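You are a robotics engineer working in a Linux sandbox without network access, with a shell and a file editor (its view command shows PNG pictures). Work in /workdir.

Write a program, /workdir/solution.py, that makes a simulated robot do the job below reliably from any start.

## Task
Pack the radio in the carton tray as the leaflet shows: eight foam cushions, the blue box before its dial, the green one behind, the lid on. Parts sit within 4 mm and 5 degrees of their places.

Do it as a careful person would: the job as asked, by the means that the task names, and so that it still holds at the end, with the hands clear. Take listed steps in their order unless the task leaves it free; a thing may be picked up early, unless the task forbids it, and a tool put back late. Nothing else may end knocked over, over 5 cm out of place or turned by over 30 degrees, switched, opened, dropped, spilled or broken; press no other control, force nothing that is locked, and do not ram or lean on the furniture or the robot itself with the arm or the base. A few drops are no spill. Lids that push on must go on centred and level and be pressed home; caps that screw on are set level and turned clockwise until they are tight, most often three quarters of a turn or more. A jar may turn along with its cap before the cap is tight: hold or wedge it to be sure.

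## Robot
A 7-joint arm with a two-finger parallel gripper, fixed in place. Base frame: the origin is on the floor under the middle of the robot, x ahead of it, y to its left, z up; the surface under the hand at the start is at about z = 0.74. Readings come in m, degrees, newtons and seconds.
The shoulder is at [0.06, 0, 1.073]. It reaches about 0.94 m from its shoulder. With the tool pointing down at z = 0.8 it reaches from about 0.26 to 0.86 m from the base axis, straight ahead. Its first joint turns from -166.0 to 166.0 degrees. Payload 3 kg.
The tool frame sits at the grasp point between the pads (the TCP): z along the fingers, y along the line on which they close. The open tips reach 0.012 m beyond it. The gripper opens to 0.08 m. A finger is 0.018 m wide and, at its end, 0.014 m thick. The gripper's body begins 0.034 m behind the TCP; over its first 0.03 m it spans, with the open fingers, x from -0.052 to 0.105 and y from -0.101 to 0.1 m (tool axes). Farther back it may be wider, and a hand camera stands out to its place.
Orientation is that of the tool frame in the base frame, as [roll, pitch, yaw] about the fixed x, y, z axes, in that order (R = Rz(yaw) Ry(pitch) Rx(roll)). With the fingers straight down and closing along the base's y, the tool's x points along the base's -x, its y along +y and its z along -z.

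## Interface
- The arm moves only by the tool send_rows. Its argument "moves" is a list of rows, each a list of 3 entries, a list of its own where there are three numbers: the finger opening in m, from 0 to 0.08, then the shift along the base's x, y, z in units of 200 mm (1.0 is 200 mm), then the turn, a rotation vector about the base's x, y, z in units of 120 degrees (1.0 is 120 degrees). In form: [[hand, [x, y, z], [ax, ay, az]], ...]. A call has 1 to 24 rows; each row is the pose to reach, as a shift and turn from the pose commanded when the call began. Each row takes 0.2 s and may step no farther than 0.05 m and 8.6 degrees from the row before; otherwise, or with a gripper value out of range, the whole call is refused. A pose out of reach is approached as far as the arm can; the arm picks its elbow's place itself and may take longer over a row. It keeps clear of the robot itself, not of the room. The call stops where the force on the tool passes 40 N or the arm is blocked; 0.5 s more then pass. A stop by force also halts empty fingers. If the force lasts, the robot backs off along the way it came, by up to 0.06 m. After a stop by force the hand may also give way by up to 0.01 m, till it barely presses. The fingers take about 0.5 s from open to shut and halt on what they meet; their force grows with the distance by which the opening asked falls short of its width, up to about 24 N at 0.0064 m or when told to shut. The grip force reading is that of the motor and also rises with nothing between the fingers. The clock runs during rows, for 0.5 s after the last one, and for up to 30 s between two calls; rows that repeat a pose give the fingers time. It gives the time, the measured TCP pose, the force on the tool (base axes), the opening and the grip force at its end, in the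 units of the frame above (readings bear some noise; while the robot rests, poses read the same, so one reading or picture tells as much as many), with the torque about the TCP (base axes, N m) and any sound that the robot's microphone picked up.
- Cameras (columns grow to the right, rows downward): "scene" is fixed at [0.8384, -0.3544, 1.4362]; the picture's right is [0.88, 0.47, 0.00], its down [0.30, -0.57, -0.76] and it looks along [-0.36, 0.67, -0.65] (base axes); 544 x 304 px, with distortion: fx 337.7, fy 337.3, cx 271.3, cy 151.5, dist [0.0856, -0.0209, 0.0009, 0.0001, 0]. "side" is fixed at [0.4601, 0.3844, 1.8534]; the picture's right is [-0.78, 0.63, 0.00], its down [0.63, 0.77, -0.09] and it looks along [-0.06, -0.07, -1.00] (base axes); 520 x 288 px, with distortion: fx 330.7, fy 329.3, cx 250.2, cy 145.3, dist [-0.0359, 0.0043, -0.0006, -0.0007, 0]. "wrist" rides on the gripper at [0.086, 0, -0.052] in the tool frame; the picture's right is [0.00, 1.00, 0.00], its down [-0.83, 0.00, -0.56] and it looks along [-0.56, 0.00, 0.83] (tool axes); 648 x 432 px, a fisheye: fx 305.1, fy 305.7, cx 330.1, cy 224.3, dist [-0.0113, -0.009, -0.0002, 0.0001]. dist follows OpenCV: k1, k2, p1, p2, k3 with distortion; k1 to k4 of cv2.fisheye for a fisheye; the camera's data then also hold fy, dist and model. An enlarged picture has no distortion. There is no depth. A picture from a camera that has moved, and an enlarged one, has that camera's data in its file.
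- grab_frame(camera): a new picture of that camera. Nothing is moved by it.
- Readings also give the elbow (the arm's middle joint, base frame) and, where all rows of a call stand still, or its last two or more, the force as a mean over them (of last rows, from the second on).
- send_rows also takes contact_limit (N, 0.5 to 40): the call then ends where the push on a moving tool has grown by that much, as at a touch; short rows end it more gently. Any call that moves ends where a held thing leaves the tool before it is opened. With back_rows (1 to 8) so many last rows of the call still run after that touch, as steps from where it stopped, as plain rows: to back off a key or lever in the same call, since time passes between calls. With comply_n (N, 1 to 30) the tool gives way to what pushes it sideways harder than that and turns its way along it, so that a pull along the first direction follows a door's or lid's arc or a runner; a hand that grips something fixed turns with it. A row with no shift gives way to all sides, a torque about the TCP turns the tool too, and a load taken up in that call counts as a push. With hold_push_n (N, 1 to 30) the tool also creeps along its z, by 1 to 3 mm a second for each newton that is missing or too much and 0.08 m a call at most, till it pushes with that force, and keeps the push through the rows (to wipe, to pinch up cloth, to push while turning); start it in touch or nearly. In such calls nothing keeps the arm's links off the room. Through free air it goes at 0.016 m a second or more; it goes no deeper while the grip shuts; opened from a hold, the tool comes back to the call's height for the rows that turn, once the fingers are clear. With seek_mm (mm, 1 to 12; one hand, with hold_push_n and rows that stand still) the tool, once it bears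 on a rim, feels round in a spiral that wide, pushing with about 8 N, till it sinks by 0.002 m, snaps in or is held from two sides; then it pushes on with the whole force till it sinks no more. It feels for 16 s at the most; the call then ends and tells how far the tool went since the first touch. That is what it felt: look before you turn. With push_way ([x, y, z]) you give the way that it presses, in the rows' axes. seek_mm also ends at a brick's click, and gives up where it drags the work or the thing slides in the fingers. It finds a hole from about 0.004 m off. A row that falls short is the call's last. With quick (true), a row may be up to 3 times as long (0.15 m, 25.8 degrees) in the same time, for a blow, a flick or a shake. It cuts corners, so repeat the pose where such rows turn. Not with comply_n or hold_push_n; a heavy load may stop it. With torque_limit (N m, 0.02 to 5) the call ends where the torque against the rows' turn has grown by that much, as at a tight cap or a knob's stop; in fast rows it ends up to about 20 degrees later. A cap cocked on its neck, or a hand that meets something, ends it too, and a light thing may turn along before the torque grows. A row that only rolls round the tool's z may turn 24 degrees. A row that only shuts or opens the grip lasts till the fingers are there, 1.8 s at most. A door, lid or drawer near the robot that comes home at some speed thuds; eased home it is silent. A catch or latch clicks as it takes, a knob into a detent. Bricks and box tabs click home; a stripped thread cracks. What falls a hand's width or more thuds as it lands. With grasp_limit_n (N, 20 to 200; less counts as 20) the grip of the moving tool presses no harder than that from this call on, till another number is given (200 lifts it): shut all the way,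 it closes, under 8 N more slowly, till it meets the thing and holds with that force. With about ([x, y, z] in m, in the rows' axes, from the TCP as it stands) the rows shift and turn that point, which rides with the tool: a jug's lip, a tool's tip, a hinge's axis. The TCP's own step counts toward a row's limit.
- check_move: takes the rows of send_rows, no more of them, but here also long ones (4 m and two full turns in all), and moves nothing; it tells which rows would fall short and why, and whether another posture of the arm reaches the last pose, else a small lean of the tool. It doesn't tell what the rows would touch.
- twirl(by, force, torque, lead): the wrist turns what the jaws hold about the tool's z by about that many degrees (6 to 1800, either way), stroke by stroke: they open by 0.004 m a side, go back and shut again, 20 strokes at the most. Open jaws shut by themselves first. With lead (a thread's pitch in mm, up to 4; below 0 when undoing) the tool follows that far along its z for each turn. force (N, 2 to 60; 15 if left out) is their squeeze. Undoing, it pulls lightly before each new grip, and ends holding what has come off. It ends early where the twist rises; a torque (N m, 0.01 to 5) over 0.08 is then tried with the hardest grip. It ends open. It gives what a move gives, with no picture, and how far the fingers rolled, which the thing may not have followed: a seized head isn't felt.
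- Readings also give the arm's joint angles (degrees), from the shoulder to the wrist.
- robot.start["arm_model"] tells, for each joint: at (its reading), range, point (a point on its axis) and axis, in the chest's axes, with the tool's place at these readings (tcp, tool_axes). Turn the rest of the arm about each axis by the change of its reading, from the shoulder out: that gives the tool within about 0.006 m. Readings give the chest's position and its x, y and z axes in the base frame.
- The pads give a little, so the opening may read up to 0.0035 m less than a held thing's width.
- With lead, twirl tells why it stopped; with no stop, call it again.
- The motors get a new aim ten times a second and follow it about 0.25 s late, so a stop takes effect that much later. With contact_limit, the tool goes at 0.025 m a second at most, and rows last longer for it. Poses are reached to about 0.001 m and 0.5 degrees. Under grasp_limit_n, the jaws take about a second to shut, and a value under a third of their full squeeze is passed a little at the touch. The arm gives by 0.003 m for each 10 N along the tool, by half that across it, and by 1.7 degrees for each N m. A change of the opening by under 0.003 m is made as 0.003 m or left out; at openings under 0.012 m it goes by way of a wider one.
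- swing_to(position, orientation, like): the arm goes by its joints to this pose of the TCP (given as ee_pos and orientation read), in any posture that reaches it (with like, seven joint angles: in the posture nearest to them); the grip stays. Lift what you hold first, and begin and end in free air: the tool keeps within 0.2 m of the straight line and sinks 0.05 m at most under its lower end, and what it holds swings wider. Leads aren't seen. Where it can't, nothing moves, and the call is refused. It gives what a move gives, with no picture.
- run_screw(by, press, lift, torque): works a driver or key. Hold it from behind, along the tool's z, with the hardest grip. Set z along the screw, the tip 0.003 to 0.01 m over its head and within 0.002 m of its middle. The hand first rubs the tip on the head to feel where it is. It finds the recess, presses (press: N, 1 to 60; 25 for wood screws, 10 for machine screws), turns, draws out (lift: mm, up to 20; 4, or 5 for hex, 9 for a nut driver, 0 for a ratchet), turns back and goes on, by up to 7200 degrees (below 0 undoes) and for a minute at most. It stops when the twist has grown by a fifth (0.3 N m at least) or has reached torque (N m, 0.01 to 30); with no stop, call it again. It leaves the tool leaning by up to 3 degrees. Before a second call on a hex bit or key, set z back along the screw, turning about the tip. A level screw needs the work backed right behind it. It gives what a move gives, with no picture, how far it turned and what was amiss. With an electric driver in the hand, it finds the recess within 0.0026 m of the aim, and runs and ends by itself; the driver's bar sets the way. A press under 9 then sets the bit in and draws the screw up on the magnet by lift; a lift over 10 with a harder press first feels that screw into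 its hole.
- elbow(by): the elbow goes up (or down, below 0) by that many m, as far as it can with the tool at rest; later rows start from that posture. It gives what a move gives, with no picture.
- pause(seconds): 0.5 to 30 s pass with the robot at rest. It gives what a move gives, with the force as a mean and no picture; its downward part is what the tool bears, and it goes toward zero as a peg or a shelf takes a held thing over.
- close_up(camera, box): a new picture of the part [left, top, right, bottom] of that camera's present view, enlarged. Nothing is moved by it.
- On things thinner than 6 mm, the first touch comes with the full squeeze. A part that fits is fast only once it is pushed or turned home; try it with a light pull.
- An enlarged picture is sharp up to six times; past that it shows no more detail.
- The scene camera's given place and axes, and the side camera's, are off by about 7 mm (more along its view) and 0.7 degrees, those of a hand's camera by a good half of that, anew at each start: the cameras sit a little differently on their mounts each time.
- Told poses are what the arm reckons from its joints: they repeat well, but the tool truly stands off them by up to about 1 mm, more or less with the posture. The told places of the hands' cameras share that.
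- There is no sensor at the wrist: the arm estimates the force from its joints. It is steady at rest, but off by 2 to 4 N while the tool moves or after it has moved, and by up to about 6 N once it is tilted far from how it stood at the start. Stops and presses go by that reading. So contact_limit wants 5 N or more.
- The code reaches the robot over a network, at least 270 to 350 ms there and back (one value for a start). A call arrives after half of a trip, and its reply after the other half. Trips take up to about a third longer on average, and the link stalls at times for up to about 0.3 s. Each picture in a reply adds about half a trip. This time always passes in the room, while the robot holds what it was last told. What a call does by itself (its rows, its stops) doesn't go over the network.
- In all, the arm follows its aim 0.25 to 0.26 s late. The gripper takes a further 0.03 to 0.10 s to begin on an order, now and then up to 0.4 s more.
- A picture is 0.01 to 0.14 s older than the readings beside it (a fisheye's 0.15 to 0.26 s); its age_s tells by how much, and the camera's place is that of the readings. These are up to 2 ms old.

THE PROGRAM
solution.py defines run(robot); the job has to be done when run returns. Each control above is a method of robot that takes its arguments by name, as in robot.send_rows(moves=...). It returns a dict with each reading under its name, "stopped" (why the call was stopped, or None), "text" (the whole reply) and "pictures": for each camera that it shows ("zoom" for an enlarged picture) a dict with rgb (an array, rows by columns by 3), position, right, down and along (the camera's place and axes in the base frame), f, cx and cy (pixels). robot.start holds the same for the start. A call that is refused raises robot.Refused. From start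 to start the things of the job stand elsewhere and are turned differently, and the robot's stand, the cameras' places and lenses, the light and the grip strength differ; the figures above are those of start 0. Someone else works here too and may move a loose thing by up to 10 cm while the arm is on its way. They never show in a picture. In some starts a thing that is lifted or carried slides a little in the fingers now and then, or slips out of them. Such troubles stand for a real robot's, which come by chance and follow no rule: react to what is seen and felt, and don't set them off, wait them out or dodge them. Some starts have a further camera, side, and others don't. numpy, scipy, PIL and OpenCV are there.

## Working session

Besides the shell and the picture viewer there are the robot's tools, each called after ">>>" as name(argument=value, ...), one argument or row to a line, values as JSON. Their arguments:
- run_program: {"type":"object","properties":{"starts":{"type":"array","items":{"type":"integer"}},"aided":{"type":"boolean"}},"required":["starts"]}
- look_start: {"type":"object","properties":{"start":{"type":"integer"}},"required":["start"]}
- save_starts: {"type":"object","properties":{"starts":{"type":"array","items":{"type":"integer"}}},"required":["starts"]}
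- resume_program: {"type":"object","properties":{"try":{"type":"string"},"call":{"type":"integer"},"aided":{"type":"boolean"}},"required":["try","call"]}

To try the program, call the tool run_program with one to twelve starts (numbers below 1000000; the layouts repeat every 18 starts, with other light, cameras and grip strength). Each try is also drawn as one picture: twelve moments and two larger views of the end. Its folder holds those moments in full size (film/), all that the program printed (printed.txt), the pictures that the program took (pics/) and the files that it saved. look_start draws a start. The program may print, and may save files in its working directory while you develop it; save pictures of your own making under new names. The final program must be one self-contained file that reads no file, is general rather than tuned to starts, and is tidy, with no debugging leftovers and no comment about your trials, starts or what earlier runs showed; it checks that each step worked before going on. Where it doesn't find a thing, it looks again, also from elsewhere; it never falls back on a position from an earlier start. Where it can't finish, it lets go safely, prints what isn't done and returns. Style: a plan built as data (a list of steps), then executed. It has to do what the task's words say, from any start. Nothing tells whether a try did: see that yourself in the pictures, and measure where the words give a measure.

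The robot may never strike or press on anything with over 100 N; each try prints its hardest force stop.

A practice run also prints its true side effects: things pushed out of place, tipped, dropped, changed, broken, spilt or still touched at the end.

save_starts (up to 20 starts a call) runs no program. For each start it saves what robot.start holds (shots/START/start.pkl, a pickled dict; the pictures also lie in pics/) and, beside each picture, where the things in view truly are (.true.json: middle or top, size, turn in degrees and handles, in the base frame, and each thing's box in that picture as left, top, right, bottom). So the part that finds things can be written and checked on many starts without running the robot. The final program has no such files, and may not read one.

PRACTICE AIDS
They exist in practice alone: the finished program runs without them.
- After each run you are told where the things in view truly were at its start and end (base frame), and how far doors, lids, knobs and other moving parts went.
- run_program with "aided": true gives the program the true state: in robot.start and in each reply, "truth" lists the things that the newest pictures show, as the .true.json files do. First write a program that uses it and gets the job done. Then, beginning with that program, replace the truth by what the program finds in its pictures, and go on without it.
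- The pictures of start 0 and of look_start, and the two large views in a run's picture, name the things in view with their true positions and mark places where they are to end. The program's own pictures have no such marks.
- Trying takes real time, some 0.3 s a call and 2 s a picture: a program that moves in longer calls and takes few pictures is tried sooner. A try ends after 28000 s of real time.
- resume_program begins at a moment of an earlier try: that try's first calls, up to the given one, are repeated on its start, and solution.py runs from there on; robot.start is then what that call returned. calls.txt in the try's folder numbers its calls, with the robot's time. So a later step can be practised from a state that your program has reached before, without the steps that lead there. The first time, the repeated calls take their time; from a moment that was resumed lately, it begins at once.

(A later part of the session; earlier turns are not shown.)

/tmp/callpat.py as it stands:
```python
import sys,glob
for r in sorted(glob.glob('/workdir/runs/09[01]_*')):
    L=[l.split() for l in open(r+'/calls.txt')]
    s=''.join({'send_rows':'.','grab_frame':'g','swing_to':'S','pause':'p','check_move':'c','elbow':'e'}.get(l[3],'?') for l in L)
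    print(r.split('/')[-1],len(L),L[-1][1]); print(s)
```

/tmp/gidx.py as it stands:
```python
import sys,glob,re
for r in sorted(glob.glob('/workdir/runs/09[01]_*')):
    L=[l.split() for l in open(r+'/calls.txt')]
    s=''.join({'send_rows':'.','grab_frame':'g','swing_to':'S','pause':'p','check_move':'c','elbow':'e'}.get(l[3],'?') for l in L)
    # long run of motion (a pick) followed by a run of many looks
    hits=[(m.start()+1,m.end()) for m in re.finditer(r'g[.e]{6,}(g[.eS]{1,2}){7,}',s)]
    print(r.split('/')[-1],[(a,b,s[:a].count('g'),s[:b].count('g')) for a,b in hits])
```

View /tmp/dropD.png

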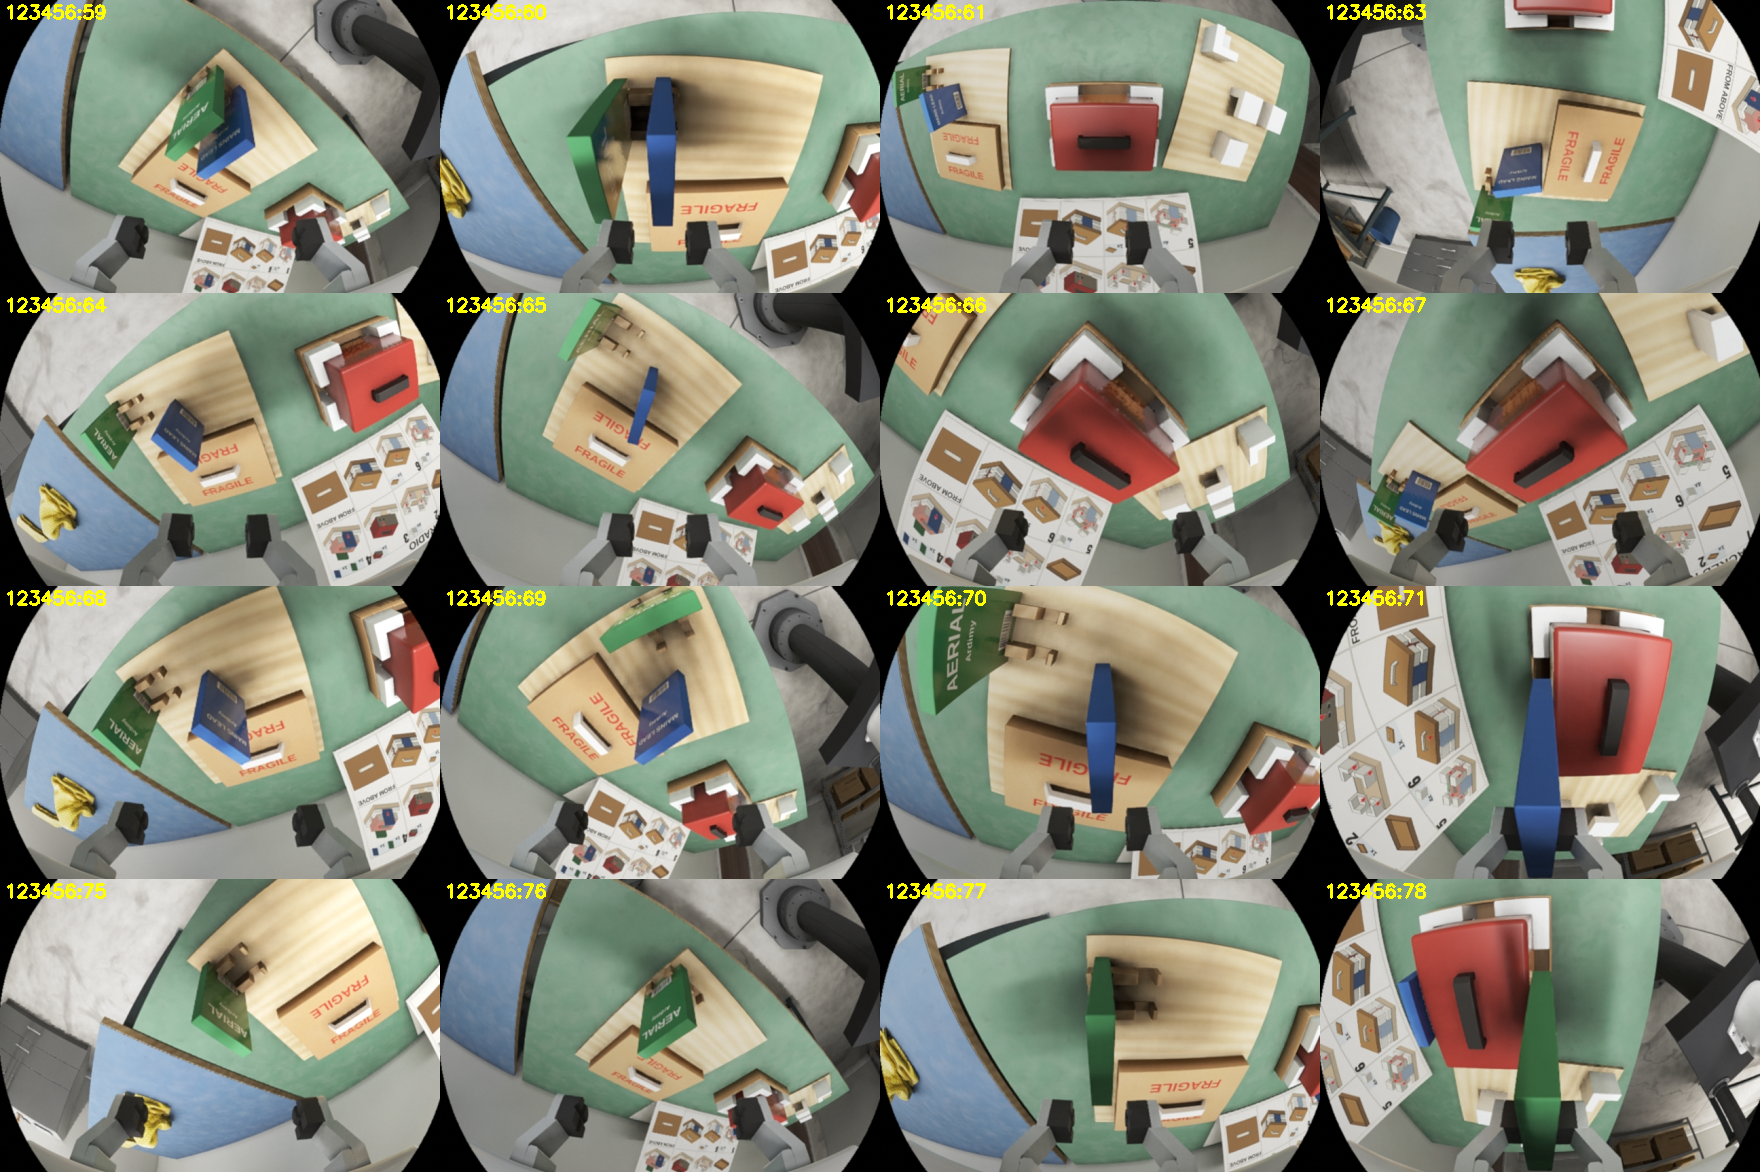

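View /tmp/dropE.png

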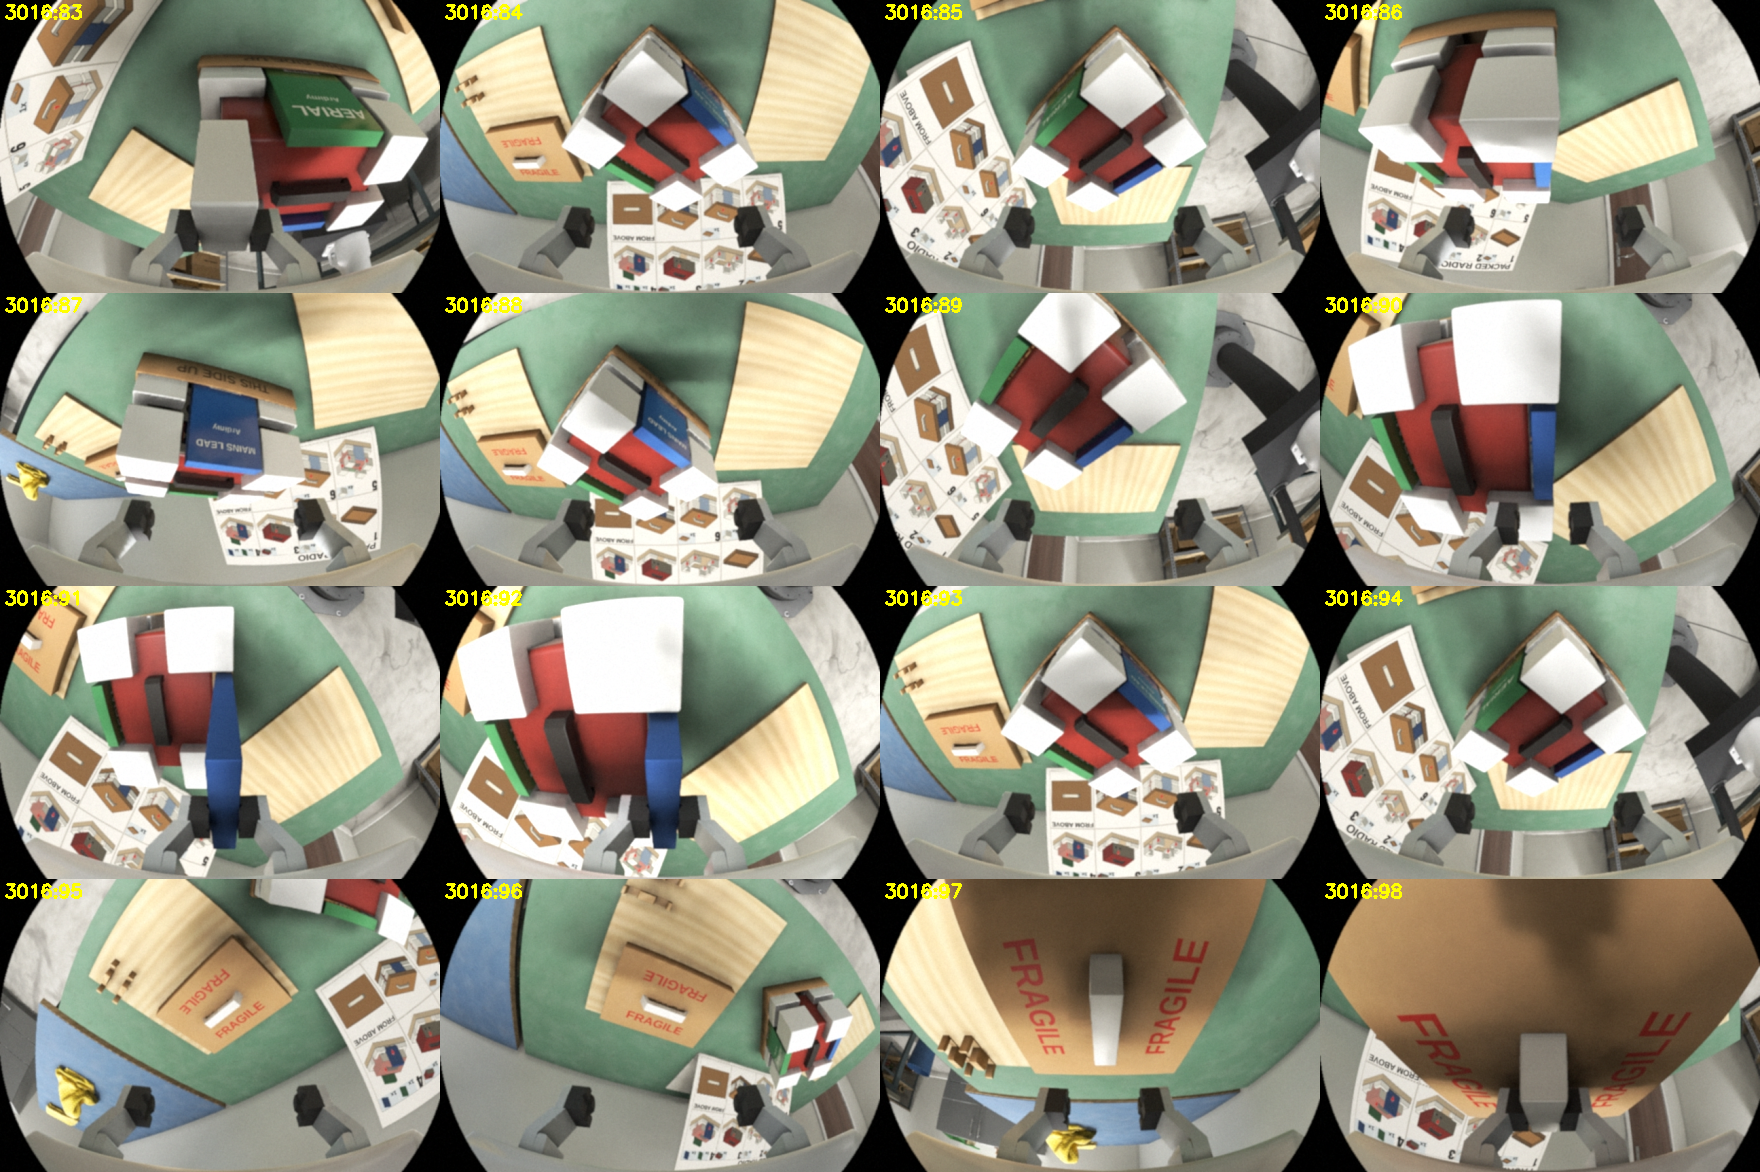

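>>> run_program(
  starts=[620100,620101,620102,620103,620104,620105,620106,620107,620108,620109,620110,620111],
)

```text
start 620100: the program ran to its end; ended at 786 s after 341 calls; force stops 0; side effects: none; picture: runs/092_start620100/film.png
truly, at the start (base frame, m): shallow carton tray middle [0.51, 0.381, 0.757], turned 83.0 degrees; foam cushion cap middle [0.125, 0.545, 0.777], turned -43.0 degrees; foam cushion cap middle [0.192, 0.483, 0.777], turned 47.0 degrees; foam cushion cap middle [0.26, 0.421, 0.777], turned 137.0 degrees; foam cushion cap middle [0.328, 0.494, 0.777], turned -133.0 degrees; foam cushion cap middle [0.26, 0.556, 0.777], turned 179.0 degrees; foam cushion cap middle [0.193, 0.619, 0.777], turned -87.0 degrees; foam cushion cap middle [0.328, 0.63, 0.777], turned 5.0 degrees; foam cushion cap middle [0.396, 0.567, 0.777], turned 91.0 degrees; red table radio middle [0.565, 0.143, 0.802], turned 37.0 degrees; blue lead box middle [0.682, 0.042, 0.811], turned 44.0 degrees; green aerial box middle [0.712, 0.01, 0.811], turned 44.0 degrees; carton lid with a handle middle [0.757, 0.224, 0.773], turned -46.0 degrees; board for the radio middle [0.71, 0.165, 0.755], turned -46.0 degrees
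truly, at the end (base frame, m): shallow carton tray middle [0.509, 0.381, 0.757], turned 84.0 degrees; foam cushion cap middle [0.455, 0.316, 0.772], turned -6.0 degrees; foam cushion cap middle [0.471, 0.457, 0.772], turned -96.0 degrees; foam cushion cap middle [0.562, 0.447, 0.772], turned 174.0 degrees; foam cushion cap middle [0.546, 0.306, 0.772], turned 84.0 degrees; foam cushion cap middle [0.473, 0.457, 0.842], turned -61.0 degrees; foam cushion cap middle [0.457, 0.317, 0.842], turned 44.0 degrees; foam cushion cap middle [0.563, 0.447, 0.842], turned -145.0 degrees; foam cushion cap middle [0.547, 0.307, 0.842], turned 138.0 degrees; red table radio middle [0.51, 0.382, 0.815], turned 84.0 degrees; blue lead box middle [0.573, 0.374, 0.804], turned 83.0 degrees; green aerial box middle [0.445, 0.389, 0.804], turned 83.0 degrees; carton lid with a handle middle [0.509, 0.382, 0.872], turned 83.0 degrees; board for the radio middle [0.71, 0.165, 0.755], turned -46.0 degrees; leaflet for the packed radio middle [0.694, 0.586, 0.873], turned -46.0 degrees

start 620101: the program ran to its end; ended at 888 s after 394 calls; force stops 1, the hardest at 40 N; side effects: none; picture: runs/092_start620101/film.png
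truly, at the start (base frame, m): shallow carton tray middle [0.516, 0.423, 0.757], turned -25.0 degrees; foam cushion cap middle [0.172, 0.629, 0.777], turned -44.0 degrees; foam cushion cap middle [0.238, 0.565, 0.777], turned 46.0 degrees; foam cushion cap middle [0.305, 0.501, 0.777], turned 136.0 degrees; foam cushion cap middle [0.374, 0.573, 0.777], turned -134.0 degrees; foam cushion cap middle [0.308, 0.637, 0.777], turned 178.0 degrees; foam cushion cap middle [0.241, 0.701, 0.777], turned -88.0 degrees; foam cushion cap middle [0.377, 0.709, 0.777], turned 4.0 degrees; foam cushion cap middle [0.443, 0.645, 0.777], turned 90.0 degrees; red table radio middle [0.623, 0.172, 0.802], turned -7.0 degrees; blue lead box middle [0.715, 0.074, 0.811], turned 40.0 degrees; green aerial box middle [0.743, 0.041, 0.811], turned 40.0 degrees; carton lid with a handle middle [0.802, 0.251, 0.773], turned -50.0 degrees
truly, at the end (base frame, m): shallow carton tray middle [0.522, 0.423, 0.757], turned -26.0 degrees; foam cushion cap middle [0.565, 0.352, 0.772], turned 64.0 degrees; foam cushion cap middle [0.438, 0.414, 0.772], turned -26.0 degrees; foam cushion cap middle [0.479, 0.496, 0.772], turned -116.0 degrees; foam cushion cap middle [0.606, 0.433, 0.772], turned 154.0 degrees; foam cushion cap middle [0.565, 0.353, 0.842], turned 118.0 degrees; foam cushion cap middle [0.479, 0.497, 0.842], turned -77.0 degrees; foam cushion cap middle [0.605, 0.434, 0.842], turned -149.0 degrees; foam cushion cap middle [0.439, 0.415, 0.842], turned 4.0 degrees; red table radio middle [0.522, 0.424, 0.815], turned -26.0 degrees; blue lead box middle [0.493, 0.367, 0.804], turned -26.0 degrees; green aerial box middle [0.551, 0.483, 0.804], turned -26.0 degrees; carton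 lid with a handle middle [0.521, 0.425, 0.872], turned -26.0 degrees; board for the radio middle [0.751, 0.195, 0.755], turned -50.0 degrees; leaflet for the packed radio middle [0.739, 0.64, 0.873], turned -45.0 degrees

start 620102: the program ran to its end; ended at 770 s after 338 calls; force stops 0; side effects: none; picture: runs/092_start620102/film.png
truly, at the start (base frame, m): shallow carton tray middle [0.655, 0.389, 0.757], turned -29.0 degrees; foam cushion cap middle [0.236, 0.566, 0.777], turned -48.0 degrees; foam cushion cap middle [0.298, 0.498, 0.777], turned 42.0 degrees; foam cushion cap middle [0.36, 0.43, 0.777], turned 132.0 degrees; foam cushion cap middle [0.434, 0.497, 0.777], turned -138.0 degrees; foam cushion cap middle [0.372, 0.565, 0.777], turned 174.0 degrees; foam cushion cap middle [0.31, 0.633, 0.777], turned -92.0 degrees; foam cushion cap middle [0.445, 0.633, 0.777], turned 0.0 degrees; foam cushion cap middle [0.507, 0.565, 0.777], turned 87.0 degrees; red table radio middle [0.693, 0.085, 0.802], turned -11.0 degrees; blue lead box middle [0.794, -0.016, 0.811], turned 43.0 degrees; green aerial box middle [0.824, -0.049, 0.811], turned 43.0 degrees; carton lid with a handle middle [0.873, 0.164, 0.773], turned -47.0 degrees
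truly, at the end (base frame, m): shallow carton tray middle [0.657, 0.388, 0.757], turned -27.0 degrees; foam cushion cap middle [0.699, 0.315, 0.772], turned 63.0 degrees; foam cushion cap middle [0.573, 0.38, 0.772], turned -27.0 degrees; foam cushion cap middle [0.615, 0.461, 0.772], turned -117.0 degrees; foam cushion cap middle [0.741, 0.396, 0.772], turned 153.0 degrees; foam cushion cap middle [0.741, 0.396, 0.842], turned -161.0 degrees; foam cushion cap middle [0.616, 0.461, 0.842], turned -77.0 degrees; foam cushion cap middle [0.7, 0.316, 0.842], turned 114.0 degrees; foam cushion cap middle [0.575, 0.381, 0.842], turned 16.0 degrees; red table radio middle [0.658, 0.389, 0.815], turned -27.0 degrees; blue lead box middle [0.628, 0.331, 0.804], turned -27.0 degrees; green aerial box middle [0.688, 0.445, 0.804], turned -27.0 degrees; carton lid with a handle middle [0.657, 0.389, 0.872], turned -27.0 degrees; board for the radio middle [0.824, 0.106, 0.755], turned -47.0 degrees; leaflet for the packed radio middle [0.814, 0.564, 0.873], turned -44.0 degrees

start 620103: the program ran to its end; ended at 849 s after 368 calls; force stops 0; side effects: none; picture: runs/092_start620103/film.png
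truly, at the start (base frame, m): shallow carton tray middle [0.475, 0.514, 0.757], turned -111.0 degrees; foam cushion cap middle [0.078, 0.685, 0.777], turned -50.0 degrees; foam cushion cap middle [0.138, 0.615, 0.777], turned 40.0 degrees; foam cushion cap middle [0.198, 0.545, 0.777], turned 130.0 degrees; foam cushion cap middle [0.274, 0.61, 0.777], turned -140.0 degrees; foam cushion cap middle [0.214, 0.68, 0.777], turned 172.0 degrees; foam cushion cap middle [0.154, 0.75, 0.777], turned -94.0 degrees; foam cushion cap middle [0.29, 0.745, 0.777], turned -2.0 degrees; foam cushion cap middle [0.35, 0.675, 0.777], turned 85.0 degrees; red table radio middle [0.582, 0.209, 0.802], turned 106.0 degrees; blue lead box middle [0.686, 0.113, 0.811], turned 45.0 degrees; green aerial box middle [0.717, 0.082, 0.811], turned 45.0 degrees; carton lid with a handle middle [0.757, 0.297, 0.773], turned -45.0 degrees
truly, at the end (base frame, m): shallow carton tray middle [0.475, 0.513, 0.757], turned -111.0 degrees; foam cushion cap middle [0.406, 0.464, 0.772], turned -21.0 degrees; foam cushion cap middle [0.457, 0.596, 0.772], turned -111.0 degrees; foam cushion cap middle [0.543, 0.563, 0.772], turned 159.0 degrees; foam cushion cap middle [0.492, 0.431, 0.772], turned 69.0 degrees; foam cushion cap middle [0.458, 0.595, 0.842], turned -60.0 degrees; foam cushion cap middle [0.408, 0.463, 0.842], turned 22.0 degrees; foam cushion cap middle [0.543, 0.562, 0.842], turned -155.0 degrees; foam cushion cap middle [0.492, 0.431, 0.842], turned 108.0 degrees; red table radio middle [0.475, 0.513, 0.815], turned 69.0 degrees; blue lead box middle [0.534, 0.49, 0.804], turned 69.0 degrees; green aerial box middle [0.415, 0.537, 0.804], turned 69.0 degrees; carton lid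 with a handle middle [0.473, 0.513, 0.872], turned 69.0 degrees; board for the radio middle [0.711, 0.237, 0.755], turned -45.0 degrees; leaflet for the packed radio middle [0.671, 0.692, 0.873], turned -46.0 degrees

start 620104: the program ran to its end; ended at 780 s after 336 calls; force stops 0; side effects: none; picture: runs/092_start620104/film.png
truly, at the start (base frame, m): shallow carton tray middle [0.579, 0.498, 0.757], turned -44.0 degrees; foam cushion cap middle [0.188, 0.628, 0.777], turned -41.0 degrees; foam cushion cap middle [0.257, 0.568, 0.777], turned 49.0 degrees; foam cushion cap middle [0.326, 0.507, 0.777], turned 139.0 degrees; foam cushion cap middle [0.392, 0.582, 0.777], turned -131.0 degrees; foam cushion cap middle [0.323, 0.643, 0.777], turned -179.0 degrees; foam cushion cap middle [0.254, 0.703, 0.777], turned -85.0 degrees; foam cushion cap middle [0.389, 0.718, 0.777], turned 7.0 degrees; foam cushion cap middle [0.458, 0.657, 0.777], turned 93.0 degrees; red table radio middle [0.681, 0.18, 0.802], turned 132.0 degrees; blue lead box middle [0.76, 0.109, 0.811], turned 47.0 degrees; green aerial box middle [0.792, 0.079, 0.811], turned 47.0 degrees; carton lid with a handle middle [0.859, 0.262, 0.773], turned -26.0 degrees
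truly, at the end (base frame, m): shallow carton tray middle [0.581, 0.5, 0.757], turned -43.0 degrees; foam cushion cap middle [0.602, 0.418, 0.772], turned 47.0 degrees; foam cushion cap middle [0.498, 0.515, 0.772], turned -43.0 degrees; foam cushion cap middle [0.561, 0.582, 0.772], turned -133.0 degrees; foam cushion cap middle [0.664, 0.485, 0.772], turned 137.0 degrees; foam cushion cap middle [0.603, 0.417, 0.842], turned 100.0 degrees; foam cushion cap middle [0.563, 0.581, 0.842], turned -98.0 degrees; foam cushion cap middle [0.665, 0.485, 0.842], turned -176.0 degrees; foam cushion cap middle [0.5, 0.514, 0.842], turned 4.0 degrees; red table radio middle [0.582, 0.499, 0.815], turned -43.0 degrees; blue lead box middle [0.536, 0.451, 0.804], turned 137.0 degrees; green aerial box middle [0.625, 0.545, 0.804], turned 137.0 degrees; carton lid with a handle middle [0.583, 0.499, 0.872], turned 137.0 degrees; board for foam cushions middle [0.336, 0.658, 0.744], turned -41.0 degrees; leaflet for the packed radio middle [0.741, 0.691, 0.873], turned -45.0 degrees

start 620105: the program ran to its end; ended at 766 s after 346 calls; force stops 0; side effects: none; picture: runs/092_start620105/film.png
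truly, at the start (base frame, m): shallow carton tray middle [0.569, 0.313, 0.757], turned -24.0 degrees; foam cushion cap middle [0.176, 0.44, 0.777], turned -35.0 degrees; foam cushion cap middle [0.251, 0.387, 0.777], turned 55.0 degrees; foam cushion cap middle [0.326, 0.334, 0.777], turned 145.0 degrees; foam cushion cap middle [0.384, 0.416, 0.777], turned -125.0 degrees; foam cushion cap middle [0.308, 0.469, 0.777], turned -173.0 degrees; foam cushion cap middle [0.233, 0.522, 0.777], turned -79.0 degrees; foam cushion cap middle [0.366, 0.55, 0.777], turned 13.0 degrees; foam cushion cap middle [0.441, 0.498, 0.777], turned 99.0 degrees; red table radio middle [0.6, 0.021, 0.802], turned -45.0 degrees; blue lead box middle [0.684, -0.062, 0.811], turned 45.0 degrees; green aerial box middle [0.715, -0.093, 0.811], turned 45.0 degrees; carton lid with a handle middle [0.754, 0.122, 0.773], turned -45.0 degrees
truly, at the end (base frame, m): shallow carton tray middle [0.569, 0.311, 0.757], turned -23.0 degrees; foam cushion cap middle [0.616, 0.241, 0.772], turned 67.0 degrees; foam cushion cap middle [0.486, 0.297, 0.772], turned -23.0 degrees; foam cushion cap middle [0.523, 0.381, 0.772], turned -113.0 degrees; foam cushion cap middle [0.653, 0.325, 0.772], turned 157.0 degrees; foam cushion cap middle [0.618, 0.241, 0.842], turned 116.0 degrees; foam cushion cap middle [0.524, 0.381, 0.842], turned -75.0 degrees; foam cushion cap middle [0.653, 0.325, 0.842], turned -163.0 degrees; foam cushion cap middle [0.488, 0.297, 0.842], turned 28.0 degrees; red table radio middle [0.57, 0.31, 0.815], turned -23.0 degrees; blue lead box middle [0.544, 0.251, 0.804], turned -23.0 degrees; green aerial box middle [0.595, 0.37, 0.804], turned -24.0 degrees; carton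 lid with a handle middle [0.571, 0.311, 0.872], turned -23.0 degrees; board for the radio middle [0.708, 0.062, 0.755], turned -45.0 degrees; leaflet for the packed radio middle [0.74, 0.5, 0.873], turned -44.0 degrees

start 620106: the program ran to its end; ended at 1057 s after 432 calls; force stops 0; side effects: none; picture: runs/092_start620106/film.png
truly, at the start (base frame, m): shallow carton tray middle [0.46, 0.366, 0.757], turned -88.0 degrees; foam cushion cap middle [0.093, 0.628, 0.777], turned -49.0 degrees; foam cushion cap middle [0.153, 0.559, 0.777], turned 41.0 degrees; foam cushion cap middle [0.213, 0.49, 0.777], turned 131.0 degrees; foam cushion cap middle [0.289, 0.555, 0.777], turned -139.0 degrees; foam cushion cap middle [0.228, 0.625, 0.777], turned 173.0 degrees; foam cushion cap middle [0.168, 0.694, 0.777], turned -93.0 degrees; foam cushion cap middle [0.304, 0.69, 0.777], turned -1.0 degrees; foam cushion cap middle [0.364, 0.621, 0.777], turned 85.0 degrees; red table radio middle [0.59, 0.133, 0.802], turned -61.0 degrees; blue lead box middle [0.677, 0.034, 0.811], turned 39.0 degrees; green aerial box middle [0.704, 0.0, 0.811], turned 39.0 degrees; carton lid with a handle middle [0.766, 0.21, 0.773], turned -51.0 degrees; board for the radio middle [0.714, 0.155, 0.755], turned -51.0 degrees
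truly, at the end (base frame, m): shallow carton tray middle [0.459, 0.365, 0.757], turned -87.0 degrees; foam cushion cap middle [0.417, 0.292, 0.772], turned 3.0 degrees; foam cushion cap middle [0.41, 0.434, 0.772], turned -87.0 degrees; foam cushion cap middle [0.502, 0.438, 0.772], turned -177.0 degrees; foam cushion cap middle [0.509, 0.297, 0.772], turned 93.0 degrees; foam cushion cap middle [0.419, 0.293, 0.842], turned 65.0 degrees; foam cushion cap middle [0.502, 0.437, 0.842], turned -145.0 degrees; foam cushion cap middle [0.509, 0.297, 0.842], turned 146.0 degrees; foam cushion cap middle [0.412, 0.433, 0.842], turned -56.0 degrees; red table radio middle [0.46, 0.365, 0.815], turned -87.0 degrees; blue lead box middle [0.395, 0.362, 0.804], turned 93.0 degrees; green aerial box middle [0.524, 0.367, 0.804], turned 93.0 degrees; carton lid with a handle middle [0.461, 0.364, 0.872], turned 93.0 degrees; board for the radio middle [0.714, 0.155, 0.755], turned -51.0 degrees; leaflet for the packed radio middle [0.679, 0.624, 0.873], turned -45.0 degrees

start 620107: the program ran to its end; ended at 798 s after 358 calls; force stops 0; side effects: none; picture: runs/092_start620107/film.png
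truly, at the start (base frame, m): shallow carton tray middle [0.612, 0.395, 0.757], turned 29.0 degrees; foam cushion cap middle [0.258, 0.552, 0.777], turned -37.0 degrees; foam cushion cap middle [0.332, 0.496, 0.777], turned 53.0 degrees; foam cushion cap middle [0.405, 0.441, 0.777], turned 143.0 degrees; foam cushion cap middle [0.465, 0.52, 0.777], turned -127.0 degrees; foam cushion cap middle [0.392, 0.576, 0.777], turned -175.0 degrees; foam cushion cap middle [0.319, 0.631, 0.777], turned -81.0 degrees; foam cushion cap middle [0.452, 0.655, 0.777], turned 11.0 degrees; foam cushion cap middle [0.526, 0.6, 0.777], turned 97.0 degrees; red table radio middle [0.766, 0.1, 0.802], turned -50.0 degrees; blue lead box middle [0.842, 0.01, 0.811], turned 40.0 degrees; green aerial box middle [0.87, -0.024, 0.811], turned 40.0 degrees; carton lid with a handle middle [0.927, 0.187, 0.773], turned -50.0 degrees
truly, at the end (base frame, m): shallow carton tray middle [0.611, 0.396, 0.757], turned 29.0 degrees; foam cushion cap middle [0.526, 0.402, 0.772], turned -61.0 degrees; foam cushion cap middle [0.65, 0.47, 0.772], turned -151.0 degrees; foam cushion cap middle [0.571, 0.321, 0.772], turned 29.0 degrees; foam cushion cap middle [0.695, 0.39, 0.772], turned 119.0 degrees; foam cushion cap middle [0.693, 0.391, 0.842], turned -170.0 degrees; foam cushion cap middle [0.527, 0.402, 0.842], turned -23.0 degrees; foam cushion cap middle [0.65, 0.47, 0.842], turned -99.0 degrees; foam cushion cap middle [0.571, 0.323, 0.842], turned 68.0 degrees; red table radio middle [0.61, 0.396, 0.815], turned 29.0 degrees; blue lead box middle [0.642, 0.34, 0.804], turned 28.0 degrees; green aerial box middle [0.579, 0.453, 0.804], turned 29.0 degrees; carton lid with a handle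 middle [0.61, 0.396, 0.872], turned 29.0 degrees; board for foam cushions middle [0.404, 0.592, 0.744], turned -37.0 degrees

start 620108: the program ran to its end; ended at 828 s after 365 calls; force stops 0; side effects: none; picture: runs/092_start620108/film.png
truly, at the start (base frame, m): shallow carton tray middle [0.523, 0.368, 0.757], turned 124.0 degrees; foam cushion cap middle [0.054, 0.572, 0.777], turned -41.0 degrees; foam cushion cap middle [0.123, 0.511, 0.777], turned 49.0 degrees; foam cushion cap middle [0.192, 0.451, 0.777], turned 139.0 degrees; foam cushion cap middle [0.258, 0.526, 0.777], turned -131.0 degrees; foam cushion cap middle [0.189, 0.587, 0.777], turned -179.0 degrees; foam cushion cap middle [0.119, 0.647, 0.777], turned -85.0 degrees; foam cushion cap middle [0.255, 0.662, 0.777], turned 7.0 degrees; foam cushion cap middle [0.324, 0.601, 0.777], turned 93.0 degrees; red table radio middle [0.566, 0.09, 0.802], turned -50.0 degrees; blue lead box middle [0.642, 0.0, 0.811], turned 40.0 degrees; green aerial box middle [0.671, -0.034, 0.811], turned 40.0 degrees; carton lid with a handle middle [0.729, 0.177, 0.773], turned -50.0 degrees; board for foam cushions middle [0.202, 0.602, 0.744], turned -41.0 degrees
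truly, at the end (base frame, m): shallow carton tray middle [0.522, 0.37, 0.757], turned 125.0 degrees; foam cushion cap middle [0.526, 0.286, 0.772], turned 35.0 degrees; foam cushion cap middle [0.444, 0.402, 0.772], turned -55.0 degrees; foam cushion cap middle [0.519, 0.455, 0.772], turned -145.0 degrees; foam cushion cap middle [0.601, 0.339, 0.772], turned 125.0 degrees; foam cushion cap middle [0.445, 0.403, 0.842], turned -18.0 degrees; foam cushion cap middle [0.526, 0.288, 0.842], turned 84.0 degrees; foam cushion cap middle [0.519, 0.455, 0.842], turned -103.0 degrees; foam cushion cap middle [0.6, 0.34, 0.842], turned 178.0 degrees; red table radio middle [0.522, 0.372, 0.815], turned 125.0 degrees; blue lead box middle [0.574, 0.408, 0.804], turned 125.0 degrees; green aerial box middle [0.469, 0.334, 0.804], turned 125.0 degrees; carton lid with a handle middle [0.523, 0.37, 0.872], turned 125.0 degrees; leaflet for the packed radio middle [0.623, 0.6, 0.873], turned -46.0 degrees; board for foam cushions middle [0.202, 0.602, 0.744], turned -41.0 degrees; board for the radio middle [0.678, 0.121, 0.755], turned -50.0 degrees

start 620109: the program ran to its end; ended at 817 s after 350 calls; force stops 0; side effects: none; picture: runs/092_start620109/film.png
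truly, at the start (base frame, m): shallow carton tray middle [0.617, 0.341, 0.757], turned 50.0 degrees; foam cushion cap middle [0.291, 0.523, 0.777], turned -38.0 degrees; foam cushion cap middle [0.363, 0.466, 0.777], turned 52.0 degrees; foam cushion cap middle [0.436, 0.409, 0.777], turned 142.0 degrees; foam cushion cap middle [0.497, 0.488, 0.777], turned -128.0 degrees; foam cushion cap middle [0.425, 0.544, 0.777], turned -176.0 degrees; foam cushion cap middle [0.353, 0.601, 0.777], turned -82.0 degrees; foam cushion cap middle [0.487, 0.623, 0.777], turned 10.0 degrees; foam cushion cap middle [0.559, 0.566, 0.777], turned 96.0 degrees; red table radio middle [0.745, 0.13, 0.802], turned 107.0 degrees; blue lead box middle [0.832, 0.012, 0.811], turned 38.0 degrees; green aerial box middle [0.86, -0.022, 0.811], turned 38.0 degrees; carton lid with a handle middle [0.924, 0.187, 0.773], turned -52.0 degrees
truly, at the end (base frame, m): shallow carton tray middle [0.619, 0.34, 0.757], turned 51.0 degrees; foam cushion cap middle [0.538, 0.314, 0.772], turned -39.0 degrees; foam cushion cap middle [0.627, 0.424, 0.772], turned -129.0 degrees; foam cushion cap middle [0.61, 0.256, 0.772], turned 51.0 degrees; foam cushion cap middle [0.699, 0.367, 0.772], turned 141.0 degrees; foam cushion cap middle [0.699, 0.367, 0.842], turned -178.0 degrees; foam cushion cap middle [0.54, 0.314, 0.842], turned 9.0 degrees; foam cushion cap middle [0.629, 0.424, 0.842], turned -92.0 degrees; foam cushion cap middle [0.611, 0.258, 0.842], turned 105.0 degrees; red table radio middle [0.619, 0.341, 0.815], turned 51.0 degrees; blue lead box middle [0.669, 0.301, 0.804], turned 51.0 degrees; green aerial box middle [0.569, 0.381, 0.804], turned 51.0 degrees; carton lid with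 a handle middle [0.619, 0.341, 0.872], turned 51.0 degrees; board for the radio middle [0.871, 0.132, 0.755], turned -52.0 degrees

start 620110: the program ran to its end; ended at 767 s after 339 calls; force stops 0; side effects: none; picture: runs/092_start620110/film.png
truly, at the start (base frame, m): shallow carton tray middle [0.6, 0.341, 0.757], turned 85.0 degrees; foam cushion cap middle [0.239, 0.523, 0.777], turned -49.0 degrees; foam cushion cap middle [0.3, 0.454, 0.777], turned 41.0 degrees; foam cushion cap middle [0.36, 0.385, 0.777], turned 131.0 degrees; foam cushion cap middle [0.435, 0.45, 0.777], turned -139.0 degrees; foam cushion cap middle [0.375, 0.52, 0.777], turned 173.0 degrees; foam cushion cap middle [0.315, 0.589, 0.777], turned -93.0 degrees; foam cushion cap middle [0.45, 0.585, 0.777], turned -1.0 degrees; foam cushion cap middle [0.511, 0.516, 0.777], turned 85.0 degrees; red table radio middle [0.677, 0.095, 0.802], turned -124.0 degrees; blue lead box middle [0.792, 0.007, 0.811], turned 45.0 degrees; green aerial box middle [0.823, -0.024, 0.811], turned 45.0 degrees; carton lid with a handle middle [0.863, 0.191, 0.773], turned -45.0 degrees; board for foam cushions middle [0.39, 0.533, 0.744], turned -49.0 degrees
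truly, at the end (base frame, m): shallow carton tray middle [0.598, 0.338, 0.757], turned 86.0 degrees; foam cushion cap middle [0.547, 0.27, 0.772], turned -4.0 degrees; foam cushion cap middle [0.557, 0.411, 0.772], turned -94.0 degrees; foam cushion cap middle [0.648, 0.405, 0.772], turned 176.0 degrees; foam cushion cap middle [0.639, 0.264, 0.772], turned 86.0 degrees; foam cushion cap middle [0.549, 0.271, 0.842], turned 43.0 degrees; foam cushion cap middle [0.649, 0.404, 0.842], turned -142.0 degrees; foam cushion cap middle [0.639, 0.264, 0.842], turned 125.0 degrees; foam cushion cap middle [0.558, 0.41, 0.842], turned -43.0 degrees; red table radio middle [0.599, 0.337, 0.815], turned -94.0 degrees; blue lead box middle [0.533, 0.343, 0.804], turned 86.0 degrees; green aerial box middle [0.662, 0.333, 0.804], turned 86.0 degrees; carton lid with a handle middle [0.598, 0.336, 0.872], turned 86.0 degrees; board for the radio middle [0.817, 0.131, 0.755], turned -45.0 degrees; leaflet for the packed radio middle [0.762, 0.593, 0.873], turned -46.0 degrees

start 620111: the program ran to its end; ended at 752 s after 344 calls; force stops 0; side effects: none; picture: runs/092_start620111/film.png
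truly, at the start (base frame, m): shallow carton tray middle [0.46, 0.465, 0.757], turned 106.0 degrees; foam cushion cap middle [0.087, 0.666, 0.777], turned -35.0 degrees; foam cushion cap middle [0.162, 0.613, 0.777], turned 55.0 degrees; foam cushion cap middle [0.237, 0.56, 0.777], turned 145.0 degrees; foam cushion cap middle [0.295, 0.642, 0.777], turned -125.0 degrees; foam cushion cap middle [0.22, 0.695, 0.777], turned -173.0 degrees; foam cushion cap middle [0.145, 0.747, 0.777], turned -79.0 degrees; foam cushion cap middle [0.277, 0.776, 0.777], turned 13.0 degrees; foam cushion cap middle [0.353, 0.723, 0.777], turned 99.0 degrees; red table radio middle [0.595, 0.21, 0.802], turned -54.0 degrees; blue lead box middle [0.665, 0.115, 0.811], turned 36.0 degrees; green aerial box middle [0.692, 0.079, 0.811], turned 36.0 degrees; carton lid with a handle middle [0.763, 0.286, 0.773], turned -54.0 degrees
truly, at the end (base frame, m): shallow carton tray middle [0.46, 0.461, 0.757], turned 107.0 degrees; foam cushion cap middle [0.437, 0.38, 0.772], turned 17.0 degrees; foam cushion cap middle [0.395, 0.516, 0.772], turned -73.0 degrees; foam cushion cap middle [0.524, 0.407, 0.772], turned 107.0 degrees; foam cushion cap middle [0.482, 0.542, 0.772], turned -163.0 degrees; foam cushion cap middle [0.482, 0.542, 0.842], turned -121.0 degrees; foam cushion cap middle [0.438, 0.381, 0.842], turned 65.0 degrees; foam cushion cap middle [0.396, 0.515, 0.842], turned -28.0 degrees; foam cushion cap middle [0.524, 0.408, 0.842], turned 152.0 degrees; red table radio middle [0.46, 0.461, 0.815], turned 107.0 degrees; blue lead box middle [0.521, 0.481, 0.804], turned 107.0 degrees; green aerial box middle [0.398, 0.442, 0.804], turned 107.0 degrees; carton lid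 with a handle middle [0.459, 0.46, 0.872], turned -73.0 degrees; board for foam cushions middle [0.231, 0.711, 0.744], turned -35.0 degrees; leaflet for the packed radio middle [0.724, 0.653, 0.873], turned -46.0 degrees
```

```bash
cd /workdir; cat > /tmp/ends3.py <<'E'
import numpy as np
D={
620100:[(509,381,84),[(455,316,-6),(471,457,-96),(562,447,174),(546,306,84)],[(473,457),(457,317),(563,447),(547,307)],(510,382,84),(573,374,83),(445,389,83),(509,382,83)],
620101:[(522,423,-26),[(565,352,64),(438,414,-26),(479,496,-116),(606,433,154)],[(565,353),(479,497),(605,434),(439,415)],(522,424,-26),(493,367,-26),(551,483,-26),(521,425,-26)],
620102:[(657,388,-27),[(699,315,63),(573,380,-27),(615,461,-117),(741,396,153)],[(741,396),(616,461),(700,316),(575,381)],(658,389,-27),(628,331,-27),(688,445,-27),(657,389,-27)],
620103:[(475,513,-111),[(406,464,-21),(457,596,-111),(543,563,159),(492,431,69)],[(458,595),(408,463),(543,562),(492,431)],(475,513,69),(534,490,69),(415,537,69),(473,513,69)],
620104:[(581,500,-43),[(602,418,47),(498,515,-43),(561,582,-133),(664,485,137)],[(603,417),(563,581),(665,485),(500,514)],(582,499,-43),(536,451,137),(625,545,137),(583,499,137)],
620105:[(569,311,-23),[(616,241,67),(486,297,-23),(523,381,-113),(653,325,157)],[(618,241),(524,381),(653,325),(488,297)],(570,310,-23),(544,251,-23),(595,370,-24),(571,311,-23)],
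620106:[(459,365,-87),[(417,292,3),(410,434,-87),(502,438,-177),(509,297,93)],[(419,293),(502,437),(509,297),(412,433)],(460,365,-87),(395,362,93),(524,367,93),(461,364,93)],
620107:[(611,396,29),[(526,402,-61),(650,470,-151),(571,321,29),(695,390,119)],[(693,391),(527,402),(650,470),(571,323)],(610,396,29),(642,340,28),(579,453,29),(610,396,29)],
620108:[(522,370,125),[(526,286,35),(444,402,-55),(519,455,-145),(601,339,125)],[(445,403),(526,288),(519,455),(600,340)],(522,372,125),(574,408,125),(469,334,125),(523,370,125)],
620109:[(619,340,51),[(538,314,-39),(627,424,-129),(610,256,51),(699,367,141)],[(699,367),(540,314),(629,424),(611,258)],(619,341,51),(669,301,51),(569,381,51),(619,341,51)],
620110:[(598,338,86),[(547,270,-4),(557,411,-94),(648,405,176),(639,264,86)],[(549,271),(649,404),(639,264),(558,410)],(599,337,-94),(533,343,86),(662,333,86),(598,336,86)],
620111:[(460,461,107),[(437,380,17),(395,516,-73),(524,407,107),(482,542,-163)],[(482,542),(438,381),(396,515),(524,408)],(460,461,107),(521,481,107),(398,442,107),(459,460,-73)]}
E
sed -n '/^for k/,$p' /tmp/ends2.py >> /tmp/ends3.py; python3 /tmp/ends3.py; cat runs/092_*/printed.txt | head; md5sum solution.py runs/092_start620100/solution.py
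sed -i 's/09\[01\]_/092_/' /tmp/gidx.py /tmp/callpat.py; python3 /tmp/gidx.py; python3 /tmp/callpat.py
```

```text
620100 low 1.4 high 2.4 radio 1.4 blue 0.7 green 1.4 lid 1.0 yaw 1 blue at dial: True
620101 low 1.6 high 2.6 radio 1.0 blue 2.5 green 1.7 lid 2.2 yaw 0 blue at dial: True
620102 low 0.8 high 2.8 radio 1.4 blue 1.0 green 1.7 lid 1.0 yaw 0 blue at dial: True
620103 low 1.0 high 1.4 radio 0.0 blue 1.7 green 1.0 lid 2.0 yaw 0 blue at dial: True
620104 low 0.6 high 2.8 radio 1.4 blue 1.6 green 2.6 lid 2.2 yaw 0 blue at dial: True
620105 low 1.4 high 2.4 radio 1.4 blue 0.4 green 1.0 lid 2.0 yaw 1 blue at dial: True
620106 low 0.8 high 2.7 radio 1.0 blue 1.0 green 1.4 lid 2.2 yaw 0 blue at dial: True
620107 low 1.0 high 2.5 radio 1.0 blue 1.0 green 0.5 lid 1.0 yaw 1 blue at dial: True
620108 low 1.1 high 2.7 radio 2.0 blue 1.4 green 1.3 lid 1.0 yaw 0 blue at dial: True
620109 low 0.9 high 2.3 radio 1.0 blue 2.0 green 0.5 lid 1.0 yaw 0 blue at dial: True
620110 low 1.0 high 2.2 radio 1.4 blue 0.5 green 1.0 lid 2.0 yaw 0 blue at dial: True
620111 low 1.3 high 1.8 radio 0.0 blue 1.5 green 0.2 lid 1.4 yaw 0 blue at dial: True
73717178679308e841f8cdb4bc0c262c  solution.py
73717178679308e841f8cdb4bc0c262c  runs/092_start620100/solution.py
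092_start620100 []
092_start620101 [(119, 142, 38, 45)]
092_start620102 []
092_start620103 [(187, 217, 57, 67)]
092_start620104 []
092_start620105 []
092_start620106 [(158, 214, 50, 71)]
092_start620107 []
092_start620108 [(73, 117, 26, 43)]
092_start620109 []
092_start620110 []
092_start620111 []
092_start620100 341 785.4
.SgSgSgSgSgSg.g.g..g.g.g.g.g..g.g.g.g.g..g.......g......g.g.g.g.g......g......g.g.g.g..g.......g......g.g.g.g..g.......g......g.g..g.g.g......g.....g.g..g.g.g.g.......g..g......g.g..g.g.g.......g..g......g.g.g.g..g.......g........g.g.g.g.g.......g........g.g.g.g..g.......g........g.g.g.g..g.......g........g.g..g.g.e.g.......g.........g..g.
092_start620101 394 887.4
.SgSgSgSgSgSg.g.g..g.g.g.g.g..g.g.g.g.g..g......g......g.g.g.g.g......g.......g.g.g.g..g.......g......g.g.g.g.g.......g.......g.g.g..g.g.g.g......g......g.g.g.e.g.g.g.g......g......g.g.g.g.g......g.....g.g.g.g.g.g.......g..g......g.g..g.g.g.......g..g......g.g.g.g.g.......g.........g.g.g.g.g.......g.........g.g.g.g.g.......g........g.g.g.g..g.......g........g.g..g.g..g.......g.........g.e.g.
092_start620102 338 769.7
.SgSgSgSgSgSg.g.g..g.g.g.g.g..g.g.g.g.g..g......g......g.g.g.g.g......g.......g.g.g.g..g.......g......g.g.g.g.g.......g.......g.g.g.g.g.......g.....g.g.g.g.g.g.......g..g......g.g..g.g.g.......g..g......g.g.g.g.g.......g.........g.g.g.g.g.......g........g.g.g.g..g.......g........g.g.g.g..g.......g........g.g..g.g..g......g.........g..g.
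092_start620103 368 848.5
.SgSgSgSgSgSg.g.g..g.g.g.g.g..g.g.g.g.g..g.......g......g.g.g.g..g......g......g.g.g.g.g.......g......g.g.g.g..g......g......g.g.g.g..g.......g.....g.g..g.g.g.g.......g..g......g.g..g.g.g........g.g.g.g.g.g.g..g.g.g.......g..g......g.g.g.g..g.......g........g.g.g.g.g.......g........g.g.g.g.g.......g........g.g.g.g.g.......g........g.g.e.g.g..g.......g.........g.S.g.
092_start620104 336 780.2
.SgSgSgSgSgSg.g.g.g.g.g.g.g..g.g.g.g.g..g......g......g.g.g.g..g......g.......g.g.g.g..g......g......g.g.g.g.g.......g......g.g.g.g..g.......g.....g.g.g.g.g.g.......g..g......g.g.g.g.g.......g..g......g.g.g.g.g.......g........g.g.g.g.g.......g........g.g.g.g..g.......g........g.g.g.g..g........g.........g.g.g.g.......e.g.........g..g.
092_start620105 346 765.9
.SgSgSgSgSgSg.g.g..g.g.g.g.g..g.g.g.g.g.g......g......g.g.g..g.g......g.......g.g.g..g..g.......g......g.g.g.e.g.g.....e..g.......g.g..g.g..g.......g.....g.g.g.g.g.g.......g..g......g.g..g.g.g.......g..g......g.g.g.g.g.......g.........g.g.g.g.g.......g.........g.g.g.g..g.......g.........g.g.g.g..g.......g........g.g..g.g..g......g.........g..g.
092_start620106 432 1056.9
.SgSgSgSgSgSg.g.g..g.g.g.g.g..g.g.g.g.g..g......g......g.g.g.g.g......g......g.g.g.g.g......g......g.g.g.g..g.......g......g.g..g.eg.g......g.....g.g..g.g.g.g........g.g.g.g.g.g.g..g.g.eg.g.g..g.g..g.g.g.g.g..g.g.....g.g..g.eS.g.g......g......g.g.g.g.g.......g..g......g.g..g.g.g.......g..g......g.g.g.g.g.......g........g.g.g.eg.g.......g........g.g.g.g..g.......g........g.g.g.g..g.......g.........g.g..g.g..g.......g.........g.g.
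092_start620107 358 797.8
.SgSgSgSgSgSg.g.g.g.g.g.g.g..g.g.g..g.g..g......g......g.g..g.g..g......g......g.g..g.g.g.......g.......g.g..g.g.g......g......g.g.g.g..g.......g.....g.g..g..g.g.g.......g..g......g.g.g.g.g.......g..g......g.g..g.g.g.......g.........g.g..g.g..eg.......g........g.g..g.g..g.......g.........g.g..g.g..g.......g........g.g.g.g.....g.g.g.g..g......g.........g.g.
092_start620108 365 828.1
.SgSgSgSgSgSg.g.g.g.g.g.g.g..g.g.g..g.g..g......g......g.g..g.g.g.....e.g......g.g.g.g..g.g.g.g.g.g.g.g.g.g..g.g..g......g......g.g..g.g..g.......g......g.g.g.g..g........g.....g.g.g.g.g.g.......g..g......g.g.g.g.g.......g..g......g.g.g.g.g.......g.........g.g.g.g.g.......g........g.g.g.g..g.......g........g.g.g.eg.g.......g........g.g.g.g..g.......g.........g.g.
092_start620109 350 817.2
.SgSgSgSgSgSg.g.g..g.g.g.g.g..g.g.g.g.g.g......g......g.g.g.g..g......g......g.g.g.g..g.......g......g.g.g.g.g......g......g.g.g.g..g......g.....g.g..g.g.g.g.......g..g......g.g.g.g.g.......g..g......g.g.g.g..g........g........g.g.g.g..g.......g........g.g.g.g.g.......g........g.g.g.eg..g.......g........g.g.g.g.......g.g.g.g..g......g.........g..g.
092_start620110 339 767.0
.SgSgSgSgSgSg.g.g..g.g.g.g.g..g.g.g.g.g..g.......g......g.g..g.g.g......g......g.g.g.g..g......g......g.g.g.g.g.......g......g.g..g.g.g......g.....g.g..g.g.g.g.......g..g......g.g..g.g.g.......g..g......g.g.g.g..g......g.........g.g.g.g.g.......g........g.g.g.g..g.......g........g.g.g.g.g.......g.........g.g..g.g..g........g.........g.g.
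092_start620111 344 751.9
.SgSgSgSgSgSg.g.g.g.g.g.g.g..g.g.g..g.g..g......g......g.g..g.g.g......g......g.g..g.g.e.g......g......g.g..g.g.g.......g......g.g.g.g..g.......g.....g.g.g.g.g.g.......g..g......g.g.g.g.g.......g..g......g.g..g.g..g.......g........g.g..g.g..eg.......g........g.g..g.g.g........g........g.g..g.g..g.......g........g.g.g.g.g.......g.........g..g.
```

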